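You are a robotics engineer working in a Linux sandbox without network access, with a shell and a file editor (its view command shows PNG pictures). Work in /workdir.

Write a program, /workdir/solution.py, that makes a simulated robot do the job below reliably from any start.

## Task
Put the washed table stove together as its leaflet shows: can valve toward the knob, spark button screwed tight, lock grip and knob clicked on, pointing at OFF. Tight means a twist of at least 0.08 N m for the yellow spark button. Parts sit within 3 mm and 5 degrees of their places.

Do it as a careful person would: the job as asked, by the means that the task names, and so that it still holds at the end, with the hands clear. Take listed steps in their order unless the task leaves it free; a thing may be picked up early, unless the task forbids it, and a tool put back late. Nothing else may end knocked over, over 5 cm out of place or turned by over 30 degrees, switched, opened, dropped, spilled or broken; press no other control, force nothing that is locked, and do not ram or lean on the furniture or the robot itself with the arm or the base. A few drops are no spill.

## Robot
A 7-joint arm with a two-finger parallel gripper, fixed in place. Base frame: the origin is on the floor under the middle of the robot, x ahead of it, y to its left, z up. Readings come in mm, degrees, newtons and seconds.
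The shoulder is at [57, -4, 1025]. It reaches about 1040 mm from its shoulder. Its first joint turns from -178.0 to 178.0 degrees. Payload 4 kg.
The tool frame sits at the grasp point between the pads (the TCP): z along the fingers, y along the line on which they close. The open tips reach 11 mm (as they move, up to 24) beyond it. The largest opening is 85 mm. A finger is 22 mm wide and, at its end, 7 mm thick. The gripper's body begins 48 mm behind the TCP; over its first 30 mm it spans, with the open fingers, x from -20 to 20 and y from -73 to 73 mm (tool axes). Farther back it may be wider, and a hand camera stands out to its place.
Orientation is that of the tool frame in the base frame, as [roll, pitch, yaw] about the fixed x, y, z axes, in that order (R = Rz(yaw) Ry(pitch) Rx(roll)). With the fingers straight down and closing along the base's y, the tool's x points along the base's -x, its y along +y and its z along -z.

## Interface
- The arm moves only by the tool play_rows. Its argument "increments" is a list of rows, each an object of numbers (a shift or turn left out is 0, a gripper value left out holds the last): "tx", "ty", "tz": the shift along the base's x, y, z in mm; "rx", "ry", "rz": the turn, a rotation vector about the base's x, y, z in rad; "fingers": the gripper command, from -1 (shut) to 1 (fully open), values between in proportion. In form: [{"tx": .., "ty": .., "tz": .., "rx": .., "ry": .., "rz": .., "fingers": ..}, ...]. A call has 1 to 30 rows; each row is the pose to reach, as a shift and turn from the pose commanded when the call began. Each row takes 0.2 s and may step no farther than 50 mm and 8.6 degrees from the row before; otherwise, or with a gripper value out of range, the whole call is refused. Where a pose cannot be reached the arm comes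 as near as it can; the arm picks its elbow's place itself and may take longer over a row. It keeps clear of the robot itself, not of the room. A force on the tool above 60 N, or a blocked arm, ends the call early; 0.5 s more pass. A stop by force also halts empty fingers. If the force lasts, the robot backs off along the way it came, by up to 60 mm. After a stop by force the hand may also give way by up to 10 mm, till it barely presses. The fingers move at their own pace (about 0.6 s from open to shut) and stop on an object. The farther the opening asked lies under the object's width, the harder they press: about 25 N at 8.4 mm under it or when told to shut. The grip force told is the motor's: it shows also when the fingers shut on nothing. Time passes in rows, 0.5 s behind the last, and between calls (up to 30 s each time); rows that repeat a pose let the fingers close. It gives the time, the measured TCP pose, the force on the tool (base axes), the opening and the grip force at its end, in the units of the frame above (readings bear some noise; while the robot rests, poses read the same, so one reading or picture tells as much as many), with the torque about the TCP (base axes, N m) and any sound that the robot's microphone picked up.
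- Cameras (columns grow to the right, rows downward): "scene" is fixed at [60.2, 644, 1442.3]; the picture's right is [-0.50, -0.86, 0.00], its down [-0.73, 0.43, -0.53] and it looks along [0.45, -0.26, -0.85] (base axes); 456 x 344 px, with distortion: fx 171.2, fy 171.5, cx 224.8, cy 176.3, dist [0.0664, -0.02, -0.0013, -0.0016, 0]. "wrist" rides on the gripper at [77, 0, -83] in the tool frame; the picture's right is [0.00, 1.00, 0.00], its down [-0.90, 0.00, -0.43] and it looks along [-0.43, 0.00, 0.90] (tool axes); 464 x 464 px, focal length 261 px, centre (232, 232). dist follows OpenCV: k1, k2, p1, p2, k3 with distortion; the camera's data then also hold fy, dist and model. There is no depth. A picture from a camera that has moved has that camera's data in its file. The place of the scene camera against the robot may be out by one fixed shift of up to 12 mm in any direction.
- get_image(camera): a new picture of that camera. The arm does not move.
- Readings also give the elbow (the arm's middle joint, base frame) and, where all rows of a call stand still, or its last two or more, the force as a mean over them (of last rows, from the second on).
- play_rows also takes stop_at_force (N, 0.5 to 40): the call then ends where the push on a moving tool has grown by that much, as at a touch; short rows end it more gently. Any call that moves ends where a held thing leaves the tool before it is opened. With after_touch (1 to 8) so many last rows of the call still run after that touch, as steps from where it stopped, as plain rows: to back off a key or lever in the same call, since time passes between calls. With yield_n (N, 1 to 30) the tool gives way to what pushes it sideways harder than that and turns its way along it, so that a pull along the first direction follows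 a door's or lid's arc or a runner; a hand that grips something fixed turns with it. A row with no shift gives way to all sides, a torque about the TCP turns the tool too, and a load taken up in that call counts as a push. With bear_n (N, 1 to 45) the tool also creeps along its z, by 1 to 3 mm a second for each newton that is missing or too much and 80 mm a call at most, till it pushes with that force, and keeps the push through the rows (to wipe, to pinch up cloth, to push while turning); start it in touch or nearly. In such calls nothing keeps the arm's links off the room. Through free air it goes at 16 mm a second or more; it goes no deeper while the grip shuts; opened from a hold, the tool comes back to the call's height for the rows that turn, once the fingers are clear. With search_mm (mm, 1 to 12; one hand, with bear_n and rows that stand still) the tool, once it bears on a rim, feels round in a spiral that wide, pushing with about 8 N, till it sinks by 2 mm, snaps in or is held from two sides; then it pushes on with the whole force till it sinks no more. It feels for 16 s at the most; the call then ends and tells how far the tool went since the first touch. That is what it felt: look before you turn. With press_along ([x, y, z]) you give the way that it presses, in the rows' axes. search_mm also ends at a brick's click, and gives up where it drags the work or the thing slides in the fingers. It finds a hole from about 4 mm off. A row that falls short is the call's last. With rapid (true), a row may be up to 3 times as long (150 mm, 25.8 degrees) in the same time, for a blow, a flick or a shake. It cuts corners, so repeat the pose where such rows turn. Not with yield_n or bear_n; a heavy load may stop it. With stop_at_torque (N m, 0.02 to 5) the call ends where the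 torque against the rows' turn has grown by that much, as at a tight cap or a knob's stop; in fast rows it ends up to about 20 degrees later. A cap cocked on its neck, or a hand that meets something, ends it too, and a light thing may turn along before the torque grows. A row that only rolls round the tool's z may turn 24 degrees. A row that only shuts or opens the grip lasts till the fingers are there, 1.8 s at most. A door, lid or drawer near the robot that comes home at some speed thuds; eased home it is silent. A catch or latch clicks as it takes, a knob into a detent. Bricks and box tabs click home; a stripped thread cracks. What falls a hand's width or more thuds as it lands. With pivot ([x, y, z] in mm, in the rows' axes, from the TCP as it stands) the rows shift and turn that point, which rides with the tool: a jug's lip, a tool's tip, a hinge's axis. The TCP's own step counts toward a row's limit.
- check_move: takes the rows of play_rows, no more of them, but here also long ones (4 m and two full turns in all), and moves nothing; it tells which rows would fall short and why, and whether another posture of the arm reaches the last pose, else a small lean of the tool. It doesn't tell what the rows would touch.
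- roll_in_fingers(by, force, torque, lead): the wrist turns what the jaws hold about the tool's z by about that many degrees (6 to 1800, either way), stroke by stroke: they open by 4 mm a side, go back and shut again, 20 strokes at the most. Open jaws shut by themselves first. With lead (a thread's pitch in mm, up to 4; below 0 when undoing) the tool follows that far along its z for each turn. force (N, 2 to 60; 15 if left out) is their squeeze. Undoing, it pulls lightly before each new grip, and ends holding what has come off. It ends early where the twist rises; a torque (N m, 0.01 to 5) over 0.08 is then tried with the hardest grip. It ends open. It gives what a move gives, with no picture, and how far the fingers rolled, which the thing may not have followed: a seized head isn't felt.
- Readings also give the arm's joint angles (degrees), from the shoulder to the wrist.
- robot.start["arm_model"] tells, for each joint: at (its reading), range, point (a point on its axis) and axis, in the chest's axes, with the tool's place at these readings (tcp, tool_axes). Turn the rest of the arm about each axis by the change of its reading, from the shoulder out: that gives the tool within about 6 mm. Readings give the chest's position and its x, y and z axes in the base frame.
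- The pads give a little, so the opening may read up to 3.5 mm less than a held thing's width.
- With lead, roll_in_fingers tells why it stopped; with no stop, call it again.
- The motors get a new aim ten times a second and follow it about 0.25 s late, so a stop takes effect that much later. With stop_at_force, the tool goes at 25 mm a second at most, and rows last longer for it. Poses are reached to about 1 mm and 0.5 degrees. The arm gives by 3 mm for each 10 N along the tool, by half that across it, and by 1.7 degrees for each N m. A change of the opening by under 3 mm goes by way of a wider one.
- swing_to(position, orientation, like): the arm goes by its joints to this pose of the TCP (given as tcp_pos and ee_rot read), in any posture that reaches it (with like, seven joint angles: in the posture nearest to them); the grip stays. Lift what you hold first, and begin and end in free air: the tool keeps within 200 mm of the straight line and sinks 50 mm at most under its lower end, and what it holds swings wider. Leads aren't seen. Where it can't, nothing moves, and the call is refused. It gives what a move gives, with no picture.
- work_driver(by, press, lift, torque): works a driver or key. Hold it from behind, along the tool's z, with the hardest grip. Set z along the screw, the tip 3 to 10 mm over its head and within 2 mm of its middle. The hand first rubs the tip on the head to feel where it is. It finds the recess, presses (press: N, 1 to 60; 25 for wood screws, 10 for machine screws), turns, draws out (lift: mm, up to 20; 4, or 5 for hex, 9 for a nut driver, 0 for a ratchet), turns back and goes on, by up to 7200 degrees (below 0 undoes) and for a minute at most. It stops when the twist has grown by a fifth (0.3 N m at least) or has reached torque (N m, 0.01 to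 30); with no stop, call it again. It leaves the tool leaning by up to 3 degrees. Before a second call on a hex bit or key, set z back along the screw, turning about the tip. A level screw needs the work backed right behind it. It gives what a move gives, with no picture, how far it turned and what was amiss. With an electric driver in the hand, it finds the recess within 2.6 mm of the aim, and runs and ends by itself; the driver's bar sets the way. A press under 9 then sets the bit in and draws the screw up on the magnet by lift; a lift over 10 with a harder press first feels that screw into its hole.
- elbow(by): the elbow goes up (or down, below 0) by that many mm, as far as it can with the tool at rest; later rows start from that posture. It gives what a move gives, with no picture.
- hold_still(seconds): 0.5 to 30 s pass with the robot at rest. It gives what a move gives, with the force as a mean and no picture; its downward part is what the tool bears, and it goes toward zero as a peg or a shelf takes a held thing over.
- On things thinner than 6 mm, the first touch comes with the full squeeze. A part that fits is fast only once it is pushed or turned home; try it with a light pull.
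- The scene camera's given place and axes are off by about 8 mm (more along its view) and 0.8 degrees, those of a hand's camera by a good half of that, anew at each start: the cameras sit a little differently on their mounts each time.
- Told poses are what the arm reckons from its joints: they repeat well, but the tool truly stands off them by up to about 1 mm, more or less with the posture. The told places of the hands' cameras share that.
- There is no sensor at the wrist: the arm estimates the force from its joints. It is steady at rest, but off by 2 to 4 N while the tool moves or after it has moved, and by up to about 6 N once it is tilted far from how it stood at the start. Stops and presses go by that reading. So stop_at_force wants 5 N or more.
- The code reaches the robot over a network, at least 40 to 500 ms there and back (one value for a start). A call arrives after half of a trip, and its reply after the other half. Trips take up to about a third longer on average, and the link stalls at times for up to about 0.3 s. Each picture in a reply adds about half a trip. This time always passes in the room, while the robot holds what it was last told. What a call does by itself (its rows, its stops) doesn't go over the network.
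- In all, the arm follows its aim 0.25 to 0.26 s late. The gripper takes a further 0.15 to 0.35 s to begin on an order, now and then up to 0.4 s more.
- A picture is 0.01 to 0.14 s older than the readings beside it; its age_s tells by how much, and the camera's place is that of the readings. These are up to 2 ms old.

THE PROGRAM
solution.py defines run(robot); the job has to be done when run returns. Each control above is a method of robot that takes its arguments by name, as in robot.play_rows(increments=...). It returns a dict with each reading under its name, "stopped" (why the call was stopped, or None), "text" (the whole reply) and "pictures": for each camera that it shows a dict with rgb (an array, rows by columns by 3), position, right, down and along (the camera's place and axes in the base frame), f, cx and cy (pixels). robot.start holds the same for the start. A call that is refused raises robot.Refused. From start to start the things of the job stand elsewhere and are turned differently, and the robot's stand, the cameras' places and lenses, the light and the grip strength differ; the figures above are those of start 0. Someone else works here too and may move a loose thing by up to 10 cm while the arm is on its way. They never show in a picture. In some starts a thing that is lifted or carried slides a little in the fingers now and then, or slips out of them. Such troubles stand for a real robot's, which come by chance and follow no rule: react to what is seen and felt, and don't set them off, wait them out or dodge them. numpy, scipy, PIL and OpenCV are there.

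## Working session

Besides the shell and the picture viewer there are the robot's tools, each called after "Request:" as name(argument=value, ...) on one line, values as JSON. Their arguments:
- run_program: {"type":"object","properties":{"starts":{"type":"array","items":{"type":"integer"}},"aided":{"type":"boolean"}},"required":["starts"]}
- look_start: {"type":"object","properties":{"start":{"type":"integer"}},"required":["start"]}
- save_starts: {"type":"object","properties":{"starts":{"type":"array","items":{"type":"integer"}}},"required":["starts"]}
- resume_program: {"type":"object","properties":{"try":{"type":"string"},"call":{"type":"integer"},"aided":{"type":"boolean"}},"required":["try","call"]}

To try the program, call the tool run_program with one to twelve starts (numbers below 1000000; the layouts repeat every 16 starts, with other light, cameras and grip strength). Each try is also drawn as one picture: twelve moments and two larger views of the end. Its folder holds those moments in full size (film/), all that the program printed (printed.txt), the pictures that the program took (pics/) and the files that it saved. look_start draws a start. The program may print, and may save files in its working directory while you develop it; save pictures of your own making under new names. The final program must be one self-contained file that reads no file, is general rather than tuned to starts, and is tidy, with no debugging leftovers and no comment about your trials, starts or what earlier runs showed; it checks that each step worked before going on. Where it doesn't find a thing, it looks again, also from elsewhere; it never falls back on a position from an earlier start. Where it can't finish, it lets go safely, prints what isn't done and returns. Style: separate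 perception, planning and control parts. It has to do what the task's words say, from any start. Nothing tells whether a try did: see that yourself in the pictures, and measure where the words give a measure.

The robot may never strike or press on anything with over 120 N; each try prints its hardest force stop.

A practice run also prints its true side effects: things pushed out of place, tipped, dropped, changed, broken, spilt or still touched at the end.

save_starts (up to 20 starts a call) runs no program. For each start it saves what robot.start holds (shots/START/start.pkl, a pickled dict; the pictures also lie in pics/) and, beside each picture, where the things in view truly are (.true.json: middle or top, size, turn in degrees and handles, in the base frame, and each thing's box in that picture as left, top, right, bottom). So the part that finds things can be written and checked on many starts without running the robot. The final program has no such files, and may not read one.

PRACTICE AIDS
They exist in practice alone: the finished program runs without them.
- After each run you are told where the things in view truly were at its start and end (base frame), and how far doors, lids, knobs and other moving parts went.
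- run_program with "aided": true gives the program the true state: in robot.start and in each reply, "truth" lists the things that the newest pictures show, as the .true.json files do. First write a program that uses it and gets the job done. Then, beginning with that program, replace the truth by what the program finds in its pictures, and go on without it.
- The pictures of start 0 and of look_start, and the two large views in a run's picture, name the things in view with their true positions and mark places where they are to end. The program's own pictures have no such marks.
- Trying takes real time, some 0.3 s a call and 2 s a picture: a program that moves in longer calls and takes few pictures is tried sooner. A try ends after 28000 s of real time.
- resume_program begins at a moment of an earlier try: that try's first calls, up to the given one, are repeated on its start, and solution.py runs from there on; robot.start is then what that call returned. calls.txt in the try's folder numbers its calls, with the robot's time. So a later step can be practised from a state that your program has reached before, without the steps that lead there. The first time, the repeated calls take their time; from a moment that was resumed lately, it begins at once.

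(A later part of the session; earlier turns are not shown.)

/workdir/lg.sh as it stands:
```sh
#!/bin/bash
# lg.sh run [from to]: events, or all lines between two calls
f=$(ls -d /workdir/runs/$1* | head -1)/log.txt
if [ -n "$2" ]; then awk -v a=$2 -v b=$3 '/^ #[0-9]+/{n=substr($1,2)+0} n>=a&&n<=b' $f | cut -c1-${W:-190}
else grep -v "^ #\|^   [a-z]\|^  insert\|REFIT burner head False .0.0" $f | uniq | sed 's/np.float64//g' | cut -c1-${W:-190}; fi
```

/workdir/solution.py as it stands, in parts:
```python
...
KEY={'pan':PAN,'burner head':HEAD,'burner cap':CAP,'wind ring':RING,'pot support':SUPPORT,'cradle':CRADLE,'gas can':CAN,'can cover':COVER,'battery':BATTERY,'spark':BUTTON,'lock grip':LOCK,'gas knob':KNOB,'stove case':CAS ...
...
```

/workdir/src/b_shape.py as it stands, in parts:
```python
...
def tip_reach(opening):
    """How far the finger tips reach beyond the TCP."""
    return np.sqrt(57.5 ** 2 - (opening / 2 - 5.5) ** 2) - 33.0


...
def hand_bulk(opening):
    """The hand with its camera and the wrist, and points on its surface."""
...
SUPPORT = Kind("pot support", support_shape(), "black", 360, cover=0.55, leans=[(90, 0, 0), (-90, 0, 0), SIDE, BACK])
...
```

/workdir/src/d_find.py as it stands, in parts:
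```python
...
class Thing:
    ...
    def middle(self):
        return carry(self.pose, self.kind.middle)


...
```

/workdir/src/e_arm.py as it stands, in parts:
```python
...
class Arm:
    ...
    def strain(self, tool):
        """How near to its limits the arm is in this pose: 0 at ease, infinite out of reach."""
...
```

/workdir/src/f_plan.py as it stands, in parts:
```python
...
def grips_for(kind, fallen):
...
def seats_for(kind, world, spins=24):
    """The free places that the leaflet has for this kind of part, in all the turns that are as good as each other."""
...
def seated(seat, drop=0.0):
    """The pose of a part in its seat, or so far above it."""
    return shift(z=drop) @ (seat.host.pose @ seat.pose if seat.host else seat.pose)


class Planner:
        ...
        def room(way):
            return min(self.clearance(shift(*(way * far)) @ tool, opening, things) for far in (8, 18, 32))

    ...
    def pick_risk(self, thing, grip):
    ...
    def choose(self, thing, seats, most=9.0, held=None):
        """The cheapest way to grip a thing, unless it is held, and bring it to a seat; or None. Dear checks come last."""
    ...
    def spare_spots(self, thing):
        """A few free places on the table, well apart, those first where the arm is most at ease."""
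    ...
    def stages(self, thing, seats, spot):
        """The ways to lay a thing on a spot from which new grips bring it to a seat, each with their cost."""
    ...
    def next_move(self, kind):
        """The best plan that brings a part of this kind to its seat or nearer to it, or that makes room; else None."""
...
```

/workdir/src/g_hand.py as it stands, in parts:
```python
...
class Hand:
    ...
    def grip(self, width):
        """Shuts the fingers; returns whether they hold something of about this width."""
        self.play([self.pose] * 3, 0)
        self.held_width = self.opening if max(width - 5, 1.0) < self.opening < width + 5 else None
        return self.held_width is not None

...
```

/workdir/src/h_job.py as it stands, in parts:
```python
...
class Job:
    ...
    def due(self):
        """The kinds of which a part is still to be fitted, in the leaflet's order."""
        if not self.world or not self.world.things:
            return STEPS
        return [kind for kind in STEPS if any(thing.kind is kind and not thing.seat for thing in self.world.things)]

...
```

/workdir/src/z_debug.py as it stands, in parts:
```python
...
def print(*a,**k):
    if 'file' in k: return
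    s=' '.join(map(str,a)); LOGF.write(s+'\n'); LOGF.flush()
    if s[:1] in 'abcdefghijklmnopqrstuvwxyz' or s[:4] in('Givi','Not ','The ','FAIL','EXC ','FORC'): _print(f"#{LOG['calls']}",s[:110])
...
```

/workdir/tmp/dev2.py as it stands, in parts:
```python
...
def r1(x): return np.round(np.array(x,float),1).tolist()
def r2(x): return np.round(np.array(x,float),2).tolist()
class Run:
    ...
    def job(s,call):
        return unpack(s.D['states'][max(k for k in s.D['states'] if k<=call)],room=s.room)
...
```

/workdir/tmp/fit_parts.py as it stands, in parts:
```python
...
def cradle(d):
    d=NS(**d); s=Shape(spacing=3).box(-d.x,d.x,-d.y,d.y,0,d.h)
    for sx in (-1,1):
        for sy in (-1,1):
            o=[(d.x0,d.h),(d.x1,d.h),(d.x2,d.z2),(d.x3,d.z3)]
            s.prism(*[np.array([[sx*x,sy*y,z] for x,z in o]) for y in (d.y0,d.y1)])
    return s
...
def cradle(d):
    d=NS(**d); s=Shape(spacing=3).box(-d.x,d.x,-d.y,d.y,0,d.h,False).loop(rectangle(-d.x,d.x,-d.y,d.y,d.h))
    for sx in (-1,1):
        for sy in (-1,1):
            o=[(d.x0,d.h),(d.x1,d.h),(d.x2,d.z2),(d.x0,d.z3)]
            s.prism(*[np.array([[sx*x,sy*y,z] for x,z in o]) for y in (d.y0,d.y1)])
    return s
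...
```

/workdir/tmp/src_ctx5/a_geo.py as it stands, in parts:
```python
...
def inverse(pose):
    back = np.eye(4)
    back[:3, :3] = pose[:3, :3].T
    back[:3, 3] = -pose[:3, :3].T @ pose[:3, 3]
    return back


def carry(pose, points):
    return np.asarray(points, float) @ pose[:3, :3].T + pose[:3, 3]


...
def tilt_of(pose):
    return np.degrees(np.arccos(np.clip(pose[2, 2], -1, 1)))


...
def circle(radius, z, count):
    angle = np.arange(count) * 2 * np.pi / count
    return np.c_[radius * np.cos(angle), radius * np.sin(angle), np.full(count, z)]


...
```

Request:
run_program(starts=[32,33,34,35,36,37,39,40,41,44,46,47], aided=true)

```text
start 32: the program ran to its end; ended at 1384 s after 625 calls; force stops 0; side effects: none; picture: runs/019_start32/film.png
truly, at the start (base frame, mm): red stove case middle [446.0, 595.0, 777.0], turned -48.0 degrees; steel drip pan middle [260.0, 789.0, 749.0], turned -39.0 degrees; grey burner head middle [73.0, 751.0, 757.0], turned 56.0 degrees; brass burner cap middle [216.0, 549.0, 748.0], turned -147.0 degrees; black wind ring middle [161.0, 624.0, 753.0], turned -45.0 degrees; pot support middle [115.0, 555.0, 764.0], turned 137.0 degrees; pot support middle [412.0, 385.0, 764.0], turned 33.0 degrees; pot support middle [262.0, 479.0, 764.0], turned -30.0 degrees; pot support middle [398.0, 287.0, 764.0], turned -142.0 degrees; grey can cradle middle [625.0, 462.0, 754.0], turned -49.0 degrees; orange gas can middle [475.0, 329.0, 805.0], turned -149.0 degrees; black can cover middle [774.0, 379.0, 762.0], turned 92.0 degrees; green battery middle [301.0, 382.0, 765.0], turned 35.0 degrees; gas knob middle [438.0, 211.0, 749.0], turned 173.0 degrees; blue lock grip middle [611.0, 258.0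, 752.0], turned -21.0 degrees; yellow spark button middle [536.0, 402.0, 753.0], turned -59.0 degrees
truly, at the end (base frame, mm): red stove case middle [446.0, 595.0, 777.0], turned -48.0 degrees; steel drip pan middle [419.0, 641.0, 807.0], turned -48.0 degrees; grey burner head middle [421.0, 642.0, 815.0], turned 131.0 degrees; brass burner cap middle [421.0, 642.0, 834.0], turned 134.0 degrees; black wind ring middle [420.0, 641.0, 815.0], turned 121.0 degrees; pot support middle [487.0, 638.0, 826.0], turned -4.0 degrees; pot support middle [352.0, 646.0, 826.0], turned 177.0 degrees; pot support middle [423.0, 709.0, 826.0], turned 87.0 degrees; pot support middle [415.0, 575.0, 826.0], turned -93.0 degrees; black can cover middle [532.0, 547.0, 816.0], turned 132.0 degrees; gas knob middle [473.0, 457.0, 808.0], turned -49.0 degrees; blue lock grip middle [378.0, 530.0, 811.0], turned -111.0 degrees; yellow spark button middle [433.0, 499.0, 812.0], turned 30.0 degrees; stove leaflet middle [648.0, 726.0, 873.0], turned -48.0 degrees
#70 FORCED DROP burner head start
#72 burner head: it slipped out of the fingers
#215 FORCED DROP pot support mid
#217 pot support: it slipped out of the fingers
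#300 gas can: it is not where it was
#422 FORCED DROP spark button mid
#424 spark button: it slipped out of the fingers
#449 FORCED DROP spark button end
#451 spark button: it slipped out of the fingers
#621 end: cpu 151 wall 2077 rss 331

start 33: the program ran to its end; ended at 826 s after 435 calls; force stops 0; side effects: none; picture: runs/019_start33/film.png
truly, at the start (base frame, mm): red stove case middle [320.0, 587.0, 777.0], turned -44.0 degrees; steel drip pan middle [102.0, 811.0, 749.0], turned -44.0 degrees; grey burner head middle [-46.0, 756.0, 757.0], turned -1.0 degrees; brass burner cap middle [98.0, 509.0, 748.0], turned 43.0 degrees; black wind ring middle [2.0, 607.0, 753.0], turned -48.0 degrees; pot support middle [-136.0, 647.0, 764.0], turned -33.0 degrees; pot support middle [370.0, 286.0, 764.0], turned 84.0 degrees; pot support middle [319.0, 352.0, 764.0], turned -83.0 degrees; pot support middle [197.0, 416.0, 764.0], turned 116.0 degrees; grey can cradle middle [566.0, 463.0, 754.0], turned 137.0 degrees; orange gas can middle [483.0, 317.0, 805.0], turned -44.0 degrees; black can cover middle [673.0, 304.0, 762.0], turned -40.0 degrees; green battery middle [488.0, 167.0, 765.0], turned -118.0 degrees; gas knob middle [325.0, 229.0, 749.0], turned 122.0 degrees; blue lock grip middle [414.0, 141.0, 752.0], turned 173.0 degrees; yellow spark button middle [428.0, 260.0, 753.0], turned 178.0 degrees
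truly, at the end (base frame, mm): red stove case middle [319.0, 587.0, 777.0], turned -44.0 degrees; steel drip pan middle [290.0, 632.0, 807.0], turned -134.0 degrees; grey burner head middle [291.0, 633.0, 815.0], turned -101.0 degrees; brass burner cap middle [292.0, 633.0, 834.0], turned 87.0 degrees; black wind ring middle [289.0, 632.0, 815.0], turned 116.0 degrees; pot support middle [290.0, 566.0, 826.0], turned -90.0 degrees; pot support middle [223.0, 631.0, 826.0], turned 180.0 degrees; pot support middle [288.0, 700.0, 826.0], turned 91.0 degrees; pot support middle [356.0, 633.0, 826.0], turned 1.0 degrees; black can cover middle [408.0, 546.0, 816.0], turned -44.0 degrees; gas knob middle [356.0, 452.0, 808.0], turned -43.0 degrees; blue lock grip middle [256.0, 519.0, 811.0], turned 173.0 degrees; yellow spark button middle [313.0, 491.0, 812.0], turned 177.0 degrees; stove leaflet middle [485.0, 797.0, 873.0], turned -52.0 degrees
#435 end: cpu 77 wall 1328 rss 337

start 34: the program ran to its end; ended at 1624 s after 699 calls; force stops 0; side effects: none; picture: runs/019_start34/film.png
truly, at the start (base frame, mm): red stove case middle [341.0, 558.0, 777.0], turned -48.0 degrees; steel drip pan middle [166.0, 752.0, 749.0], turned -49.0 degrees; grey burner head middle [-78.0, 651.0, 757.0], turned 98.0 degrees; brass burner cap middle [196.0, 465.0, 748.0], turned -31.0 degrees; black wind ring middle [30.0, 566.0, 753.0], turned -176.0 degrees; pot support middle [218.0, 360.0, 764.0], turned -126.0 degrees; pot support middle [154.0, 532.0, 764.0], turned 165.0 degrees; pot support middle [288.0, 364.0, 764.0], turned -160.0 degrees; pot support middle [325.0, 254.0, 764.0], turned 53.0 degrees; grey can cradle middle [509.0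, 413.0, 754.0], turned -53.0 degrees; orange gas can middle [430.0, 282.0, 805.0], turned -103.0 degrees; black can cover middle [704.0, 389.0, 762.0], turned -77.0 degrees; green battery middle [484.0, 119.0, 765.0], turned 98.0 degrees; gas knob middle [392.0, 185.0, 749.0], turned 52.0 degrees; blue lock grip middle [506.0, 155.0, 752.0], turned -152.0 degrees; yellow spark button middle [422.0, 127.0, 753.0], turned 123.0 degrees
truly, at the end (base frame, mm): red stove case middle [351.0, 567.0, 777.0], turned -51.0 degrees; steel drip pan middle [327.0, 615.0, 807.0], turned -51.0 degrees; grey burner head middle [327.0, 615.0, 815.0], turned 96.0 degrees; brass burner cap middle [82.0, 494.0, 748.0], turned 78.0 degrees; black wind ring middle [321.0, 620.0, 842.0], turned -86.0 degrees; pot support middle [334.0, 686.0, 820.0], turned 84.0 degrees; pot support middle [320.0, 548.0, 826.0], turned -96.0 degrees; pot support middle [394.0, 608.0, 826.0], turned -6.0 degrees; pot support middle [265.0, 619.0, 827.0], turned 175.0 degrees; grey can cradle middle [435.0, 514.0, 763.0], turned -51.0 degrees; orange gas can middle [429.0, 514.0, 790.0], turned 126.0 degrees; black can cover middle [704.0, 389.0, 762.0], turned -77.0 degrees; green battery middle [484.0, 119.0, 765.0], turned 98.0 degrees; gas knob middle [392.0, 185.0, 749.0], turned 52.0 degrees; blue lock grip middle [506.0, 155.0, 752.0], turned -152.0 degrees; yellow spark button middle [422.0, 127.0, 753.0], turned 123.0 degrees
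#89 FORCED DROP burner cap end
#91 burner cap: it slipped out of the fingers
#112 burner cap: the fingers did not get hold of it
#129 burner cap: the fingers did not get hold of it
#150 burner cap: the fingers did not get hold of it
#170 burner cap: the fingers did not get hold of it
#190 burner cap: the fingers did not get hold of it
#210 burner cap: the fingers did not get hold of it
#232 burner cap: the fingers did not get hold of it
#242 FAILED the burner cap could not be fitted
#277 FORCED DROP pot support start
#279 pot support: it slipped out of the fingers
#431 FORCED DROP gas can end
#433 gas can: it slipped out of the fingers
#451 gas can: the fingers did not get hold of it
#468 gas can: the fingers did not get hold of it
#487 gas can: the fingers did not get hold of it
#556 wind ring: it slipped out of the fingers
#625 wind ring: the arm fell short
#644 wind ring: the arm fell short
#654 wind ring: a row fell short
#682 wind ring: the arm fell short
#682 FAILED the wind ring could not be fitted
#685 end: cpu 1686 wall 3985 rss 362

start 35: the program ran to its end; ended at 1757 s after 829 calls; force stops 0; side effects: none; picture: runs/019_start35/film.png
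truly, at the start (base frame, mm): red stove case middle [450.0, 584.0, 777.0], turned -44.0 degrees; steel drip pan middle [316.0, 839.0, 749.0], turned 130.0 degrees; grey burner head middle [45.0, 672.0, 757.0], turned 50.0 degrees; brass burner cap middle [245.0, 522.0, 748.0], turned -15.0 degrees; black wind ring middle [220.0, 681.0, 753.0], turned -65.0 degrees; pot support middle [212.0, 462.0, 764.0], turned -61.0 degrees; pot support middle [128.0, 557.0, 764.0], turned -78.0 degrees; pot support middle [382.0, 385.0, 764.0], turned 150.0 degrees; pot support middle [469.0, 336.0, 764.0], turned -134.0 degrees; grey can cradle middle [642.0, 423.0, 754.0], turned -44.0 degrees; orange gas can middle [550.0, 319.0, 805.0], turned 79.0 degrees; black can cover middle [764.0, 359.0, 762.0], turned -60.0 degrees; green battery middle [416.0, 250.0, 765.0], turned 20.0 degrees; gas knob middle [474.0, 266.0, 749.0], turned -130.0 degrees; blue lock grip middle [638.0, 230.0, 752.0], turned -90.0 degrees; yellow spark button middle [494.0, 191.0, 753.0], turned -61.0 degrees
truly, at the end (base frame, mm): red stove case middle [450.0, 584.0, 777.0], turned -44.0 degrees; steel drip pan middle [420.0, 631.0, 807.0], turned 46.0 degrees; grey burner head middle [421.0, 630.0, 815.0], turned -66.0 degrees; brass burner cap middle [421.0, 630.0, 834.0], turned -132.0 degrees; black wind ring middle [420.0, 631.0, 815.0], turned -62.0 degrees; pot support middle [486.0, 632.0, 826.0], turned 0.0 degrees; pot support middle [353.0, 630.0, 826.0], turned -179.0 degrees; pot support middle [419.0, 698.0, 826.0], turned 91.0 degrees; pot support middle [421.0, 565.0, 826.0], turned -89.0 degrees; black can cover middle [538.0, 543.0, 816.0], turned -45.0 degrees; green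 battery middle [190.0, 490.0, 765.0], turned -37.0 degrees; gas knob middle [485.0, 449.0, 808.0], turned -45.0 degrees; blue lock grip middle [386.0, 516.0, 811.0], turned -94.0 degrees; yellow spark button middle [442.0, 488.0, 812.0], turned -60.0 degrees; stove leaflet middle [681.0, 730.0, 873.0], turned -52.0 degrees; stained membrane filter middle [739.0, 187.0, 816.0], turned -45.0 degrees
#36 drip pan: it is not where it was
#57 drip pan: it slipped out of the fingers
#79 drip pan: it slipped out of the fingers
#103 drip pan: it slipped out of the fingers
#209 FORCED DROP wind ring mid
#211 wind ring: it slipped out of the fingers
#441 FORCED DROP battery end
#443 battery: it slipped out of the fingers
#595 FAILED the battery could not be fitted
#720 lock grip: it does not go in
#829 end: cpu 829 wall 3550 rss 417

start 36: the program ran to its end; ended at 1802 s after 772 calls; force stops 0; side effects: none; picture: runs/019_start36/film.png
truly, at the start (base frame, mm): red stove case middle [504.0, 512.0, 777.0], turned -48.0 degrees; steel drip pan middle [320.0, 712.0, 749.0], turned -46.0 degrees; grey burner head middle [150.0, 617.0, 762.0], turned 123.0 degrees; brass burner cap middle [189.0, 498.0, 748.0], turned -114.0 degrees; black wind ring middle [240.0, 578.0, 753.0], turned -45.0 degrees; pot support middle [341.0, 458.0, 764.0], turned 168.0 degrees; pot support middle [408.0, 340.0, 764.0], turned -155.0 degrees; pot support middle [290.0, 410.0, 764.0], turned -15.0 degrees; pot support middle [702.0, 115.0, 764.0], turned -34.0 degrees; grey can cradle middle [661.0, 361.0, 754.0], turned -52.0 degrees; orange gas can middle [499.0, 253.0, 805.0], turned 31.0 degrees; black can cover middle [778.0, 299.0, 762.0], turned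 -48.0 degrees; green battery middle [660.0, 224.0, 765.0], turned 51.0 degrees; gas knob middle [614.0, 118.0, 749.0], turned -115.0 degrees; blue lock grip middle [748.0, 148.0, 752.0], turned -120.0 degrees; yellow spark button middle [574.0, 184.0, 753.0], turned 134.0 degrees
truly, at the end (base frame, mm): red stove case middle [504.0, 512.0, 777.0], turned -48.0 degrees; steel drip pan middle [478.0, 560.0, 807.0], turned -47.0 degrees; grey burner head middle [478.0, 559.0, 815.0], turned 21.0 degrees; brass burner cap middle [478.0, 559.0, 834.0], turned -14.0 degrees; black wind ring middle [477.0, 560.0, 815.0], turned 105.0 degrees; pot support middle [481.0, 628.0, 826.0], turned 88.0 degrees; pot support middle [410.0, 563.0, 826.0], turned 178.0 degrees; pot support middle [544.0, 558.0, 826.0], turned -2.0 degrees; pot support middle [581.0, 315.0, 746.0], turned -69.0 degrees; black can cover middle [590.0, 466.0, 816.0], turned -48.0 degrees; gas knob middle [531.0, 375.0, 808.0], turned -48.0 degrees; blue lock grip middle [436.0, 448.0, 811.0], turned 135.0 degrees; yellow spark button middle [491.0, 416.0, 812.0], turned 147.0 degrees; stove leaflet middle [672.0, 730.0, 873.0], turned -47.0 degrees
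#84 burner cap: it is not where it was
#261 pot support: it slipped out of the fingers
#342 FORCED DROP pot support start
#344 pot support: it slipped out of the fingers
#508 FAILED the pot support could not be fitted
#523 FORCED DROP can cradle end
#525 can cradle: it slipped out of the fingers
#684 lock grip: it is not where it was
#768 end: cpu 518 wall 3059 rss 357

start 37: the program ran to its end; ended at 1344 s after 642 calls; force stops 0; side effects: none; picture: runs/019_start37/film.png
truly, at the start (base frame, mm): red stove case middle [500.0, 500.0, 777.0], turned -45.0 degrees; steel drip pan middle [324.0, 724.0, 749.0], turned -42.0 degrees; grey burner head middle [132.0, 665.0, 757.0], turned 50.0 degrees; brass burner cap middle [306.0, 429.0, 748.0], turned 56.0 degrees; black wind ring middle [214.0, 542.0, 753.0], turned -45.0 degrees; pot support middle [387.0, 399.0, 764.0], turned 140.0 degrees; pot support middle [279.0, 603.0, 764.0], turned 144.0 degrees; pot support middle [368.0, 356.0, 764.0], turned -54.0 degrees; pot support middle [725.0, 156.0, 764.0], turned -150.0 degrees; grey can cradle middle [691.0, 320.0, 754.0], turned -35.0 degrees; orange gas can middle [599.0, 238.0, 805.0], turned 42.0 degrees; black can cover middle [890.0, 374.0, 762.0], turned -86.0 degrees; green battery middle [485.0, 299.0, 765.0], turned -76.0 degrees; gas knob middle [588.0, 151.0, 749.0], turned -51.0 degrees; blue lock grip middle [649.0, 186.0, 752.0], turned -24.0 degrees; yellow spark button middle [640.0, 120.0, 753.0], turned -51.0 degrees
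truly, at the end (base frame, mm): red stove case middle [500.0, 500.0, 777.0], turned -45.0 degrees; steel drip pan middle [472.0, 546.0, 807.0], turned -45.0 degrees; grey burner head middle [472.0, 545.0, 815.0], turned -42.0 degrees; brass burner cap middle [472.0, 546.0, 834.0], turned -155.0 degrees; black wind ring middle [473.0, 545.0, 815.0], turned 134.0 degrees; pot support middle [406.0, 547.0, 826.0], turned 180.0 degrees; pot support middle [472.0, 613.0, 826.0], turned 89.0 degrees; pot support middle [539.0, 546.0, 826.0], turned -1.0 degrees; pot support middle [472.0, 480.0, 826.0], turned -90.0 degrees; black can cover middle [587.0, 456.0, 816.0], turned -45.0 degrees; gas knob middle [534.0, 364.0, 808.0], turned -45.0 degrees; blue lock grip middle [436.0, 432.0, 811.0], turned -114.0 degrees; yellow spark button middle [491.0, 404.0, 812.0], turned -50.0 degrees; stove leaflet middle [679.0, 714.0, 873.0], turned -42.0 degrees; stained membrane filter middle [810.0, 117.0, 816.0], turned -45.0 degrees
#468 FORCED DROP gas knob mid
#470 gas knob: it slipped out of the fingers
#638 end: cpu 145 wall 2005 rss 331

start 39: the program ran to its end; ended at 1193 s after 615 calls; force stops 0; side effects: none; picture: runs/019_start39/film.png
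truly, at the start (base frame, mm): red stove case middle [365.0, 571.0, 777.0], turned -48.0 degrees; steel drip pan middle [185.0, 804.0, 749.0], turned -51.0 degrees; grey burner head middle [37.0, 720.0, 762.0], turned -116.0 degrees; brass burner cap middle [140.0, 547.0, 748.0], turned 55.0 degrees; black wind ring middle [60.0, 601.0, 753.0], turned -50.0 degrees; pot support middle [91.0, 493.0, 764.0], turned 151.0 degrees; pot support middle [221.0, 459.0, 764.0], turned -59.0 degrees; pot support middle [358.0, 272.0, 764.0], turned -146.0 degrees; pot support middle [202.0, 379.0, 764.0], turned 137.0 degrees; grey can cradle middle [540.0, 393.0, 754.0], turned -42.0 degrees; orange gas can middle [421.0, 338.0, 805.0], turned -129.0 degrees; black can cover middle [709.0, 331.0, 762.0], turned 13.0 degrees; green battery middle [566.0, 302.0, 765.0], turned -180.0 degrees; gas knob middle [344.0, 359.0, 749.0], turned 47.0 degrees; blue lock grip middle [553.0, 205.0, 752.0], turned -61.0 degrees; yellow spark button middle [496.0, 290.0, 753.0], turned 35.0 degrees
truly, at the end (base frame, mm): red stove case middle [365.0, 571.0, 777.0], turned -48.0 degrees; steel drip pan middle [339.0, 619.0, 807.0], turned -138.0 degrees; grey burner head middle [339.0, 618.0, 815.0], turned -118.0 degrees; brass burner cap middle [340.0, 618.0, 834.0], turned 59.0 degrees; black wind ring middle [338.0, 619.0, 815.0], turned 115.0 degrees; pot support middle [342.0, 685.0, 826.0], turned 87.0 degrees; pot support middle [405.0, 615.0, 826.0], turned -3.0 degrees; pot support middle [335.0, 552.0, 826.0], turned -93.0 degrees; pot support middle [272.0, 622.0, 826.0], turned 177.0 degrees; grey can cradle middle [451.0, 522.0, 763.0], turned 132.0 degrees; orange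 gas can middle [452.0, 523.0, 784.0], turned -49.0 degrees; gas knob middle [392.0, 433.0, 808.0], turned -47.0 degrees; blue lock grip middle [297.0, 507.0, 811.0], turned -151.0 degrees; yellow spark button middle [352.0, 475.0, 812.0], turned -16.0 degrees; stove leaflet middle [619.0, 690.0, 873.0], turned -43.0 degrees; stained membrane filter middle [668.0, 187.0, 816.0], turned -45.0 degrees
#293 FORCED DROP can cover mid
#295 can cover: it slipped out of the fingers
#474 FAILED the can cover is not to be found
#507 FORCED DROP spark button start
#509 spark button: it slipped out of the fingers
#612 end: cpu 203 wall 1871 rss 338

start 40: the program ran to its end; ended at 828 s after 449 calls; force stops 0; side effects: none; picture: runs/019_start40/film.png
truly, at the start (base frame, mm): red stove case middle [323.0, 489.0, 777.0], turned -43.0 degrees; steel drip pan middle [133.0, 693.0, 749.0], turned -40.0 degrees; grey burner head middle [174.0, 384.0, 757.0], turned -44.0 degrees; brass burner cap middle [116.0, 431.0, 748.0], turned -45.0 degrees; black wind ring middle [36.0, 483.0, 753.0], turned 40.0 degrees; pot support middle [107.0, 360.0, 764.0], turned -56.0 degrees; pot support middle [221.0, 351.0, 764.0], turned -131.0 degrees; pot support middle [348.0, 231.0, 764.0], turned -127.0 degrees; pot support middle [455.0, 33.0, 764.0], turned 135.0 degrees; grey can cradle middle [484.0, 320.0, 754.0], turned -63.0 degrees; orange gas can middle [402.0, 180.0, 805.0], turned -141.0 degrees; black can cover middle [676.0, 276.0, 762.0], turned 62.0 degrees; green battery middle [523.0, 213.0, 765.0], turned -125.0 degrees; gas knob middle [272.0, 244.0, 749.0], turned 173.0 degrees; blue lock grip middle [595.0, 172.0, 752.0], turned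 155.0 degrees; yellow spark button middle [422.0, 98.0, 753.0], turned 32.0 degrees
truly, at the end (base frame, mm): red stove case middle [323.0, 489.0, 777.0], turned -43.0 degrees; steel drip pan middle [294.0, 535.0, 807.0], turned -44.0 degrees; grey burner head middle [293.0, 534.0, 815.0], turned -44.0 degrees; brass burner cap middle [293.0, 534.0, 834.0], turned 38.0 degrees; black wind ring middle [294.0, 535.0, 815.0], turned 41.0 degrees; pot support middle [227.0, 533.0, 826.0], turned -178.0 degrees; pot support middle [361.0, 536.0, 826.0], turned 1.0 degrees; pot support middle [295.0, 468.0, 826.0], turned -88.0 degrees; pot support middle [293.0, 602.0, 826.0], turned 92.0 degrees; black can cover middle [411.0, 448.0, 816.0], turned 136.0 degrees; gas knob middle [360.0, 354.0, 808.0], turned -44.0 degrees; blue lock grip middle [260.0, 420.0, 811.0], turned 65.0 degrees; yellow spark button middle [317.0, 392.0, 812.0], turned 49.0 degrees; stove leaflet middle [547.0, 614.0, 873.0], turned -39.0 degrees
#81 burner cap: it is not where it was
#448 end: cpu 88 wall 1297 rss 355

start 41: the program ran to its end; ended at 1045 s after 581 calls; force stops 0; side effects: none; picture: runs/019_start41/film.png
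truly, at the start (base frame, mm): red stove case middle [333.0, 548.0, 777.0], turned -40.0 degrees; steel drip pan middle [173.0, 771.0, 749.0], turned -51.0 degrees; grey burner head middle [-57.0, 607.0, 757.0], turned 119.0 degrees; brass burner cap middle [128.0, 476.0, 748.0], turned -103.0 degrees; black wind ring middle [59.0, 547.0, 753.0], turned -43.0 degrees; pot support middle [317.0, 329.0, 764.0], turned -9.0 degrees; pot support middle [174.0, 405.0, 764.0], turned 90.0 degrees; pot support middle [265.0, 263.0, 764.0], turned 120.0 degrees; pot support middle [478.0, 214.0, 764.0], turned -32.0 degrees; grey can cradle middle [516.0, 414.0, 754.0], turned -36.0 degrees; orange gas can middle [417.0, 276.0, 805.0], turned -60.0 degrees; black can cover middle [598.0, 322.0, 762.0], turned -45.0 degrees; green battery middle [457.0, 84.0, 765.0], turned 36.0 degrees; gas knob middle [372.0, 201.0, 749.0], turned -78.0 degrees; blue lock grip middle [709.0, 324.0, 752.0], turned -86.0 degrees; yellow spark button middle [483.0, 125.0, 753.0], turned -17.0 degrees
truly, at the end (base frame, mm): red stove case middle [333.0, 548.0, 777.0], turned -40.0 degrees; steel drip pan middle [301.0, 592.0, 807.0], turned -130.0 degrees; grey burner head middle [301.0, 591.0, 815.0], turned 119.0 degrees; brass burner cap middle [301.0, 592.0, 834.0], turned -104.0 degrees; black wind ring middle [300.0, 593.0, 815.0], turned 120.0 degrees; pot support middle [368.0, 599.0, 826.0], turned 5.0 degrees; pot support middle [233.0, 587.0, 826.0], turned -175.0 degrees; pot support middle [306.0, 526.0, 826.0], turned -85.0 degrees; pot support middle [295.0, 660.0, 826.0], turned 95.0 degrees; black can cover middle [424.0, 514.0, 816.0], turned -40.0 degrees; gas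 knob middle [379.0, 416.0, 808.0], turned -40.0 degrees; blue lock grip middle [275.0, 476.0, 811.0], turned -71.0 degrees; yellow spark button middle [333.0, 451.0, 812.0], turned -16.0 degrees; stove leaflet middle [527.0, 764.0, 873.0], turned -40.0 degrees
#41 drip pan: it slipped out of the fingers
#63 drip pan: it slipped out of the fingers
#336 can cover: it is not where it was
#525 gas knob: it does not go in
#581 end: cpu 98 wall 1674 rss 331

start 44: the program ran to its end; ended at 2482 s after 1302 calls; force stops 0; side effects: none; picture: runs/019_start44/film.png
truly, at the start (base frame, mm): red stove case middle [402.0, 563.0, 777.0], turned -47.0 degrees; steel drip pan middle [230.0, 789.0, 749.0], turned -47.0 degrees; grey burner head middle [44.0, 682.0, 762.0], turned -30.0 degrees; brass burner cap middle [182.0, 462.0, 748.0], turned -90.0 degrees; black wind ring middle [153.0, 618.0, 753.0], turned 43.0 degrees; pot support middle [263.0, 437.0, 764.0], turned 5.0 degrees; pot support middle [261.0, 358.0, 764.0], turned -65.0 degrees; pot support middle [481.0, 208.0, 764.0], turned 24.0 degrees; pot support middle [228.0, 510.0, 764.0], turned 144.0 degrees; grey can cradle middle [574.0, 439.0, 754.0], turned -45.0 degrees; orange gas can middle [458.0, 304.0, 805.0], turned 149.0 degrees; black can cover middle [714.0, 332.0, 762.0], turned 31.0 degrees; green battery middle [570.0, 226.0, 765.0], turned 122.0 degrees; gas knob middle [349.0, 274.0, 749.0], turned -148.0 degrees; blue lock grip middle [562.0, 309.0, 752.0], turned -130.0 degrees; yellow spark button middle [635.0, 185.0, 753.0], turned -130.0 degrees
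truly, at the end (base frame, mm): red stove case middle [402.0, 563.0, 777.0], turned -47.0 degrees; steel drip pan middle [376.0, 609.0, 807.0], turned -47.0 degrees; grey burner head middle [376.0, 610.0, 815.0], turned -165.0 degrees; brass burner cap middle [376.0, 611.0, 834.0], turned -91.0 degrees; black wind ring middle [375.0, 609.0, 815.0], turned -153.0 degrees; pot support middle [443.0, 607.0, 826.0], turned -2.0 degrees; pot support middle [378.0, 676.0, 826.0], turned 87.0 degrees; pot support middle [308.0, 611.0, 826.0], turned 177.0 degrees; pot support middle [374.0, 542.0, 826.0], turned -93.0 degrees; black can cover middle [488.0, 518.0, 816.0], turned 133.0 degrees; gas knob middle [349.0, 274.0, 749.0], turned -148.0 degrees; blue lock grip middle [562.0, 309.0, 752.0], turned -130.0 degrees; yellow spark button middle [390.0, 467.0, 812.0], turned -129.0 degrees; stained membrane filter middle [704.0, 152.0, 816.0], turned -45.0 degrees; stained sediment filter middle [633.0, 81.0, 816.0], turned -45.0 degrees; stove leaflet middle [586.0, 723.0, 873.0], turned -44.0 degrees
#163 FORCED DROP pot support start
#165 pot support: it slipped out of the fingers
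#229 pot support: the fingers did not get hold of it
#298 can cradle: it is not where it was
#377 FORCED DROP can cover end
#379 can cover: it slipped out of the fingers
#439 gas can: the arm fell short
#491 gas can: the arm fell short
#543 gas can: the arm fell short
#597 gas can: the arm fell short
#649 gas can: the arm fell short
#703 gas can: the arm fell short
#757 gas can: the arm fell short
#811 gas can: the arm fell short
#865 gas can: the arm fell short
#919 gas can: the arm fell short
#973 gas can: the arm fell short
#1028 gas can: the arm fell short
#1082 gas can: the arm fell short
#1134 gas can: the arm fell short
#1188 gas can: the arm fell short
#1188 FAILED the gas can could not be fitted
#1224 FORCED DROP battery start
#1226 battery: it slipped out of the fingers
#1301 EXC  lock grip RuntimeError: limit
#1301 end: cpu 499 wall 3755 rss 331

start 46: the program ran to its end; ended at 949 s after 481 calls; force stops 0; side effects: none; picture: runs/019_start46/film.png
truly, at the start (base frame, mm): red stove case middle [287.0, 587.0, 777.0], turned -47.0 degrees; steel drip pan middle [88.0, 806.0, 749.0], turned -112.0 degrees; grey burner head middle [-120.0, 686.0, 757.0], turned -47.0 degrees; brass burner cap middle [65.0, 492.0, 748.0], turned -56.0 degrees; black wind ring middle [24.0, 592.0, 753.0], turned 57.0 degrees; pot support middle [244.0, 362.0, 764.0], turned -167.0 degrees; pot support middle [141.0, 526.0, 764.0], turned -51.0 degrees; pot support middle [188.0, 465.0, 764.0], turned -60.0 degrees; pot support middle [432.0, 253.0, 764.0], turned 90.0 degrees; grey can cradle middle [496.0, 476.0, 754.0], turned -46.0 degrees; orange gas can middle [384.0, 356.0, 805.0], turned -56.0 degrees; black can cover middle [575.0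, 331.0, 762.0], turned 161.0 degrees; green battery middle [374.0, 183.0, 765.0], turned 177.0 degrees; gas knob middle [293.0, 301.0, 749.0], turned -91.0 degrees; blue lock grip middle [457.0, 198.0, 752.0], turned 101.0 degrees; yellow spark button middle [414.0, 154.0, 753.0], turned 164.0 degrees
truly, at the end (base frame, mm): red stove case middle [287.0, 587.0, 777.0], turned -47.0 degrees; steel drip pan middle [261.0, 635.0, 807.0], turned -137.0 degrees; grey burner head middle [260.0, 634.0, 815.0], turned -134.0 degrees; brass burner cap middle [261.0, 635.0, 834.0], turned 104.0 degrees; black wind ring middle [260.0, 634.0, 815.0], turned -138.0 degrees; pot support middle [259.0, 568.0, 826.0], turned -92.0 degrees; pot support middle [193.0, 636.0, 826.0], turned 178.0 degrees; pot support middle [327.0, 632.0, 826.0], turned -2.0 degrees; pot support middle [263.0, 702.0, 826.0], turned 88.0 degrees; black can cover middle [373.0, 541.0, 816.0], turned 133.0 degrees; gas knob middle [315.0, 450.0, 808.0], turned -48.0 degrees; blue lock grip middle [220.0, 523.0, 811.0], turned 117.0 degrees; yellow spark button middle [275.0, 492.0, 812.0], turned 167.0 degrees; stove leaflet middle [477.0, 794.0, 873.0], turned -44.0 degrees
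#478 end: cpu 101 wall 1451 rss 482

start 47: the program ran to its end; ended at 1853 s after 578 calls; force stops 0; side effects: none; picture: runs/019_start47/film.png
truly, at the start (base frame, mm): red stove case middle [451.0, 512.0, 777.0], turned -40.0 degrees; steel drip pan middle [261.0, 733.0, 749.0], turned 46.0 degrees; grey burner head middle [112.0, 682.0, 757.0], turned -27.0 degrees; brass burner cap middle [365.0, 301.0, 748.0], turned 13.0 degrees; black wind ring middle [174.0, 561.0, 753.0], turned 81.0 degrees; pot support middle [86.0, 508.0, 764.0], turned -50.0 degrees; pot support middle [203.0, 441.0, 764.0], turned 0.0 degrees; pot support middle [331.0, 361.0, 764.0], turned -127.0 degrees; pot support middle [497.0, 143.0, 764.0], turned -129.0 degrees; grey can cradle middle [617.0, 373.0, 754.0], turned -45.0 degrees; orange gas can middle [498.0, 259.0, 805.0], turned 31.0 degrees; black can cover middle [680.0, 235.0, 762.0], turned -159.0 degrees; green battery middle [580.0, 132.0, 765.0], turned 137.0 degrees; gas knob middle [441.0, 168.0, 749.0], turned -124.0 degrees; blue lock grip middle [590.0, 175.0, 752.0], turned 29.0 degrees; yellow spark button middle [588.0, 61.0, 753.0], turned -126.0 degrees
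truly, at the end (base frame, mm): red stove case middle [451.0, 512.0, 777.0], turned -40.0 degrees; steel drip pan middle [418.0, 556.0, 807.0], turned -40.0 degrees; grey burner head middle [419.0, 557.0, 815.0], turned 5.0 degrees; brass burner cap middle [420.0, 557.0, 834.0], turned -125.0 degrees; black wind ring middle [417.0, 557.0, 815.0], turned -127.0 degrees; pot support middle [350.0, 552.0, 826.0], turned -175.0 degrees; pot support middle [412.0, 624.0, 826.0], turned 95.0 degrees; pot support middle [301.0, 375.0, 746.0], turned -116.0 degrees; pot support middle [484.0, 562.0, 826.0], turned 4.0 degrees; grey can cradle middle [703.0, 431.0, 754.0], turned -53.0 degrees; orange gas can middle [498.0, 259.0, 805.0], turned 31.0 degrees; black can cover middle [116.0, 535.0, 765.0], turned -180.0 degrees; green battery middle [580.0, 132.0, 765.0], turned 137.0 degrees; gas knob middle [441.0, 168.0, 749.0], turned -124.0 degrees; yellow spark button middle [588.0, 61.0, 753.0], turned -126.0 degrees; stained membrane filter middle [739.0, 117.0, 816.0], turned -45.0 degrees
#101 FORCED DROP burner cap mid
#103 burner cap: it slipped out of the fingers
#396 FAILED the pot support could not be fitted
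#410 FORCED DROP can cradle mid
#412 can cradle: it slipped out of the fingers
#428 can cradle: it is not where it was
#578 FAILED the can cradle could not be fitted
#578 end: cpu 1134 wall 3466 rss 360
```

```bash
cd /workdir
W=175 ./lg.sh 019_start47 | sed -n 1,75p
```

```text
MOUNT [ 1.3  1.2 -0.8 -0.  -0.  -0.1] case [451.2 513.5 739.7   0.    0.  -40.3] bias [0.05, 0.66, -0.12] lost []
PLAN #31 drip pan 1s cost 0.2 grip 0.1 w79/85 lean 15>15 tilt 0>0 drop 0  [-287.4, 44.9, 8.9]
  INSERT drip pan True 8 calls
PLAN #59 burner head 28s cost 3.7 grip 0.8 w53.5/61.5 lean 30>35 tilt 50>0 drop 0  [-367.3, -90.3, 18.3]
   REFIT stove case False [0.21, 1.0] [-0.0, 0.0, 0.0, 0.0, 0.0, 0.0] err [0.2, 1.2, 2.6] tilt 0.0/0
   REFIT stove case False [0.3, 1.0] [-0.0, 0.0, 0.0, 0.0, 0.0, 0.0] err [0.2, 1.2, 2.6] tilt 0.0/0
  INSERT burner head True 8 calls
PLAN #89 burner cap 1s cost 0.0 grip 0.0 w51.5/69.5 lean 0>0 tilt 0>0 drop 0  [71.9, -217.2, 8.0]
FORCED DROP burner cap mid
burner cap: it slipped out of the fingers
  LET_GO #103
  REVIEW #106
   RECOVER burner cap True 2s seats [(0.01)] [(0.95, 0), (0.95, 0), (0.95, 0), (0.95, 0), (0.52, 171), (0.48, 164)] at [30.4, -182.8, 8.0] err [0.2, 0.1, -0.3] tilt 0.0/0
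   REFIT pot support False [0.26, 0.23] [-6.2, 0.5, 0.0, 0.0, 0.0, -1.0] err [30.0, -13.1, 17.7] tilt 0.0/90
   RECOVER pot support True 7s seats [] [(0.85, 90), (0.85, 90), (0.85, 90), (0.85, 90), (0.85, 90), (0.85, 90)] at [-25.8, -201.6, 6.0] err [0.2, 1.1, -0.3] tilt 90.0/90
PLAN #114 burner cap 1s cost 0.0 grip 0.0 w51.5/69.5 lean 0>0 tilt 0>0 drop 0  [30.4, -182.8, 8.0]
PLAN #137 wind ring 15s cost 0.3 grip 0.0 w2.6/22 lean 0>0 tilt 0>0 drop 4  [-242.4, -142.4, 13.0]
   SLID n=144 0.31/0.76 [0.1, 0.1, 6.2] 0.3deg over seat [-0.2, 0.3, 47.9] err [0.2, 0.7, 0.1] tilt 0.2/0
PLAN #164 pot support 0s cost 0.1 grip 0.1 w11.5/29.5 lean 10>10 tilt 0>0 drop 0  [-142.3, -215.3, 24.0]
   REFIT stove case False [0.24, 0.5] [-0.0, -0.0, 0.0, 0.0, 0.0, 0.0] err [0.2, 1.1, 2.6] tilt 0.0/0
   REFIT stove case False [0.24, 1.0] [-0.0, -0.0, 0.0, 0.0, 0.0, 0.0] err [0.2, 1.1, 2.6] tilt 0.0/0
   REFIT stove case False [0.52, 0.33] [-0.3, 0.0, 0.0, 0.0, 0.0, 0.1] err [0.2, 1.1, 2.6] tilt 0.0/0
PLAN #192 pot support 0s cost 0.1 grip 0.1 w11.5/29.5 lean 10>10 tilt 0>0 drop 0  [274.9, -250.8, 24.0]
  INSERT pot support True 5 calls
PLAN #221 pot support 0s cost 0.0 grip 0.0 w11.5/29.5 lean 0>0 tilt 0>0 drop 0  [-275.1, -240.1, 24.0]
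   SLID n=47 0.20/0.71 [0.1, -0.0, 3.4] 0.7deg over seat [-0.3, 0.8, 39.0] err [0.2, 1.3, -1.0] tilt 0.8/2
PLAN #246 pot support 14s NONE
  REVIEW #246
   RECOVER pot support True 6s seats [(0.07)] [(0.95, 90), (0.95, 90), (0.95, 90), (0.95, 90), (0.95, 90), (0.94, 90)] at [-25.6, -201.6, 6.0] err [0.2, 1.1, -0.3] tilt 90.0/9
PLAN #252 pot support 11s NONE
  REVIEW #252
   RECOVER pot support True 7s seats [(0.07)] [(0.92, 90), (0.92, 90), (0.91, 90), (0.91, 90), (0.91, 90), (0.91, 90)] at [-25.6, -201.5, 6.0] err [0.3, 1.3, -0.3] tilt 90.0/9
PLAN #258 pot support 13s NONE
  REVIEW #258
   RECOVER pot support True 6s seats [(0.07)] [(0.94, 90), (0.94, 90), (0.94, 90), (0.94, 90), (0.94, 90), (0.93, 90)] at [-25.5, -201.5, 6.0] err [0.1, 1.1, -0.3] tilt 90.0/9
PLAN #264 pot support 12s NONE
  REVIEW #264
   RECOVER pot support True 6s seats [(0.08)] [(0.93, 90), (0.93, 90), (0.93, 90), (0.93, 90), (0.93, 90), (0.93, 90)] at [-25.7, -201.6, 6.0] err [0.1, 1.2, -0.3] tilt 90.0/9
PLAN #270 pot support 12s NONE
  REVIEW #270
   RECOVER pot support True 6s seats [(0.07)] [(0.94, 90), (0.94, 90), (0.94, 90), (0.94, 90), (0.94, 90), (0.94, 90)] at [-25.8, -201.6, 6.0] err [0.2, 1.1, -0.3] tilt 90.0/9
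PLAN #276 pot support 11s NONE
  REVIEW #276
   RECOVER pot support True 5s seats [(0.06)] [(0.91, 90), (0.91, 90), (0.91, 90), (0.91, 90), (0.91, 90), (0.91, 90)] at [-25.7, -201.5, 6.0] err [0.3, 1.1, -0.3] tilt 90.0/9
PLAN #282 pot support 10s NONE
  REVIEW #282
   RECOVER pot support True 7s seats [(0.08)] [(0.92, 90), (0.92, 90), (0.92, 90), (0.92, 90), (0.92, 90), (0.92, 90)] at [-25.6, -201.7, 6.0] err [0.2, 1.2, -0.3] tilt 90.0/9
PLAN #288 pot support 14s NONE
  REVIEW #288
   RECOVER pot support True 7s seats [(0.07)] [(0.95, 90), (0.95, 90), (0.94, 90), (0.94, 90), (0.94, 90), (0.94, 90)] at [-25.6, -201.6, 6.0] err [0.2, 1.1, -0.3] tilt 90.0/9
PLAN #294 pot support 14s NONE
  REVIEW #294
   RECOVER pot support True 7s seats [(0.07)] [(0.95, 90), (0.95, 90), (0.95, 90), (0.95, 90), (0.95, 90), (0.95, 90)] at [-25.5, -201.4, 6.0] err [0.2, 1.1, -0.3] tilt 90.0/9
PLAN #300 pot support 13s NONE
  REVIEW #300
   RECOVER pot support True 7s seats [(0.07)] [(0.93, 90), (0.93, 90), (0.93, 90), (0.93, 90), (0.93, 90), (0.93, 90)] at [-25.7, -201.6, 6.0] err [0.1, 1.1, -0.3] tilt 90.0/9
PLAN #306 pot support 14s NONE
  REVIEW #306
   RECOVER pot support True 7s seats [(0.06)] [(0.95, 90), (0.95, 90), (0.95, 90), (0.95, 90), (0.95, 90), (0.95, 90)] at [-25.5, -201.6, 6.0] err [0.2, 1.1, -0.3] tilt 90.0/9
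PLAN #312 pot support 15s NONE
  REVIEW #312
   RECOVER pot support True 7s seats [(0.07)] [(0.94, 90), (0.94, 90), (0.94, 90), (0.94, 90), (0.94, 90), (0.94, 90)] at [-25.6, -201.6, 6.0] err [0.1, 1.2, -0.3] tilt 90.0/9
PLAN #318 pot support 13s NONE
  REVIEW #318
   RECOVER pot support True 6s seats [(0.08)] [(0.94, 90), (0.94, 90), (0.94, 90), (0.94, 90), (0.94, 90), (0.94, 90)] at [-25.6, -201.5, 6.0] err [0.3, 1.2, -0.3] tilt 90.0/9
PLAN #324 pot support 13s NONE
  REVIEW #324
   RECOVER pot support True 6s seats [(0.07)] [(0.92, 90), (0.92, 90), (0.92, 90), (0.92, 90), (0.92, 90), (0.92, 90)] at [-25.6, -201.4, 6.0] err [0.3, 1.2, -0.3] tilt 90.0/9
PLAN #330 pot support 12s NONE
  REVIEW #330
   RECOVER pot support True 7s seats [(0.07)] [(0.97, 90), (0.97, 90), (0.96, 90), (0.96, 90), (0.96, 90), (0.96, 90)] at [-25.6, -201.5, 6.0] err [0.1, 1.1, -0.3] tilt 90.0/9
PLAN #336 pot support 13s NONE
  REVIEW #336
   RECOVER pot support True 7s seats [(0.06)] [(0.94, 90), (0.94, 90), (0.94, 90), (0.94, 90), (0.94, 90), (0.94, 90)] at [-25.6, -201.6, 6.0] err [0.2, 1.1, -0.3] tilt 90.0/9
PLAN #342 pot support 12s NONE
```

```bash
cd /workdir/tmp && cat > pl.py <<'EOF'
# pl.py run call : top view of the believed world, and the planner's answer
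from dev2 import *
import time
def top(W,extra=(),span=(-400,600,-330,170),sc=1.2,fn='/workdir/tmp/v.png'):
    x0,x1,y0,y1=span; im=np.full((int((y1-y0)*sc),int((x1-x0)*sc),3),255,np.uint8); B=inverse(W.case.pose)
    px=lambda p:np.rint(np.c_[(p[:,0]-x0)*sc,(y1-p[:,1])*sc]).astype(np.int32)
    if W.room is not None:
        g=np.array([[x,y,50] for x in range(x0,x1,6) for y in range(y0,y1,6)],float); w=carry(W.case.pose,g)
        x,y,z=carry(inverse(W.corner),w).T; idx=np.clip(np.array([0*z,y/3,x/3]).astype(int),0,np.array(W.room.shape)[:,None]-1); r=W.room[tuple(idx)]
        for q in px(g[r<0]): cv2.circle(im,tuple(q.tolist()),2,(180,180,255),-1)
        for q in px(g[(W.ground[:,:2]@w[:,:2].T+W.ground[:,2:]).max(0)>0]): cv2.circle(im,tuple(q.tolist()),1,(200,200,200),-1)
    for th in [W.case]+W.things:
        for c in th.kind.shape.corners: cv2.polylines(im,[cv2.convexHull(px(carry(B@th.pose,c)))],True,(0,0,255) if th.lost else (0,0,0),1)
    for shape,pose,col in extra:
        for c in shape.corners: cv2.polylines(im,[cv2.convexHull(px(carry(B@pose,c)))],True,col,1)
    if fn: cv2.imwrite(fn,im)
    return im
def say(p,W):
    if not p: return 'NONE'
    a,b=p.thing.pose@p.grip.tool,seated(p.seat,p.drop)@p.grip.tool
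    return f"{p.thing.kind.name} cost {p.cost:.1f} grip {p.grip.cost:.1f} w{p.grip.width}/{p.grip.wide} lean {180-tilt_of(a):.0f}>{180-tilt_of(b):.0f} tilt {tilt_of(p.thing.pose):.0f}>{tilt_of(seated(p.seat)):.0f} drop {p.drop} {'' if p.seat.host else 'TO TABLE'} {r1(carry(inverse(W.case.pose),p.thing.middle))}>{r1(carry(inverse(W.case.pose)@seated(p.seat),p.thing.kind.middle))}"
def load(run,call):
    R=Run(run); J=R.job(int(call)); return R,J,J.world,J.planner
if __name__=='__main__':
    R,J,W,P=load(*sys.argv[1:3]); kind=KEY[sys.argv[3]] if len(sys.argv)>3 else J.due()[0]; t=time.time(); p=P.next_move(kind); print(say(p,W),round(time.time()-t))
    print('shoulder',r1(carry(inverse(W.case.pose),J.arm.shoulder)))
    top(W,[(hand_bulk(round(p.grip.wide))[0],p.thing.pose@p.grip.tool,(0,160,0)),(hand_bulk(round(p.grip.loose))[0],seated(p.seat,p.drop)@p.grip.tool,(255,0,0))] if p else [])
EOF
cat > t27.py <<'EOF'
from pl import *
R,J,W,P=load('019_start47',246); th=next(t for t in W.things if t.kind is SUPPORT and not t.seat); seats=seats_for(SUPPORT,W)
print(len(seats),[np.linalg.norm(seated(s)[:2,3]-J.arm.shoulder[:2]) for s in seats], np.linalg.norm(th.middle[:2]-J.arm.shoulder[:2]),r2(th.pose))
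G=[g for g in grips_for(SUPPORT,True) if th.pose[2]@g.tool[:,2]<-0.3]; print(len(G))
ok=[(g,P.strain(th.pose@g.tool,50)) for g in G]; ok=[(g,s) for g,s in ok if s<np.inf]; print('reach',len(ok))
ok=[(g,s,P.pick_risk(th,g)) for g,s in ok]; ok=[o for o in ok if o[2]<np.inf]; print('pick',len(ok))
for g,s,r in sorted(ok,key=lambda o:o[0].cost+o[1]+o[2])[:40:2]: print(g.width,round(g.cost,1),round(s,1),round(r,1),'lean',round(180-tilt_of(th.pose@g.tool)),'upright lean',round(180-tilt_of(g.tool)),r1(carry(g.tool,(0,0,tip_reach(g.width)))))
for spot in P.spare_spots(th):
    st=P.stages(th,seats,spot); print(r1(carry(inverse(W.case.pose),spot[:3,3])),len(st),Counter(round(tilt_of(s.pose)) for s in st),say(P.choose(th,st,20.),W))
top(W)
EOF
OMP_NUM_THREADS=1 timeout 300 python t27.py
```

```text
1 [np.float64(610.5542675816147)] 446.85309068507905 [[-0.44, 0.0, -0.9, 322.84], [-0.9, -0.0, 0.44, 365.69], [0.0, 1.0, 0.0, 745.69], [0.0, 0.0, 0.0, 1.0]]
360
reach 262
pick 25
33.5 1.1 0.0 0.0 lean 0 upright lean 90 [12.0, -4.5, 17.0]
47.7 1.1 0.0 0.0 lean 0 upright lean 90 [9.0, -4.5, 24.0]
47.7 1.5 0.0 0.0 lean 0 upright lean 90 [2.0, -4.0, 24.0]
33.5 1.5 0.0 0.0 lean 10 upright lean 80 [12.0, -2.7, 9.4]
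33.5 1.5 0.0 0.0 lean 0 upright lean 90 [12.0, -4.0, 10.0]
57.5 1.8 0.0 0.0 lean 0 upright lean 90 [-0.0, -4.5, 40.0]
57.5 2.2 0.0 0.0 lean 10 upright lean 80 [-0.0, -2.7, 32.4]
57.5 2.2 0.0 0.0 lean 10 upright lean 100 [-0.0, -2.7, 47.6]
57.5 2.2 0.0 0.0 lean 0 upright lean 90 [-0.0, -4.0, 33.0]
57.5 2.2 0.0 0.0 lean 0 upright lean 90 [-0.0, -4.0, 47.0]
47.7 1.5 1.0 0.0 lean 10 upright lean 90 [1.4, -2.7, 24.0]
33.5 1.5 0.0 1.0 lean 10 upright lean 100 [12.0, -2.7, 24.6]
33.5 1.5 0.0 1.2 lean 0 upright lean 90 [12.0, -4.0, 24.0]
[-270.0, -225.0, 0.0] 23 Counter({0: 12, 90: 11}) NONE
[-120.0, -225.0, 0.0] 21 Counter({0: 12, 90: 9}) NONE
[-30.0, -200.0, 0.0] 22 Counter({0: 12, 90: 10}) NONE
```

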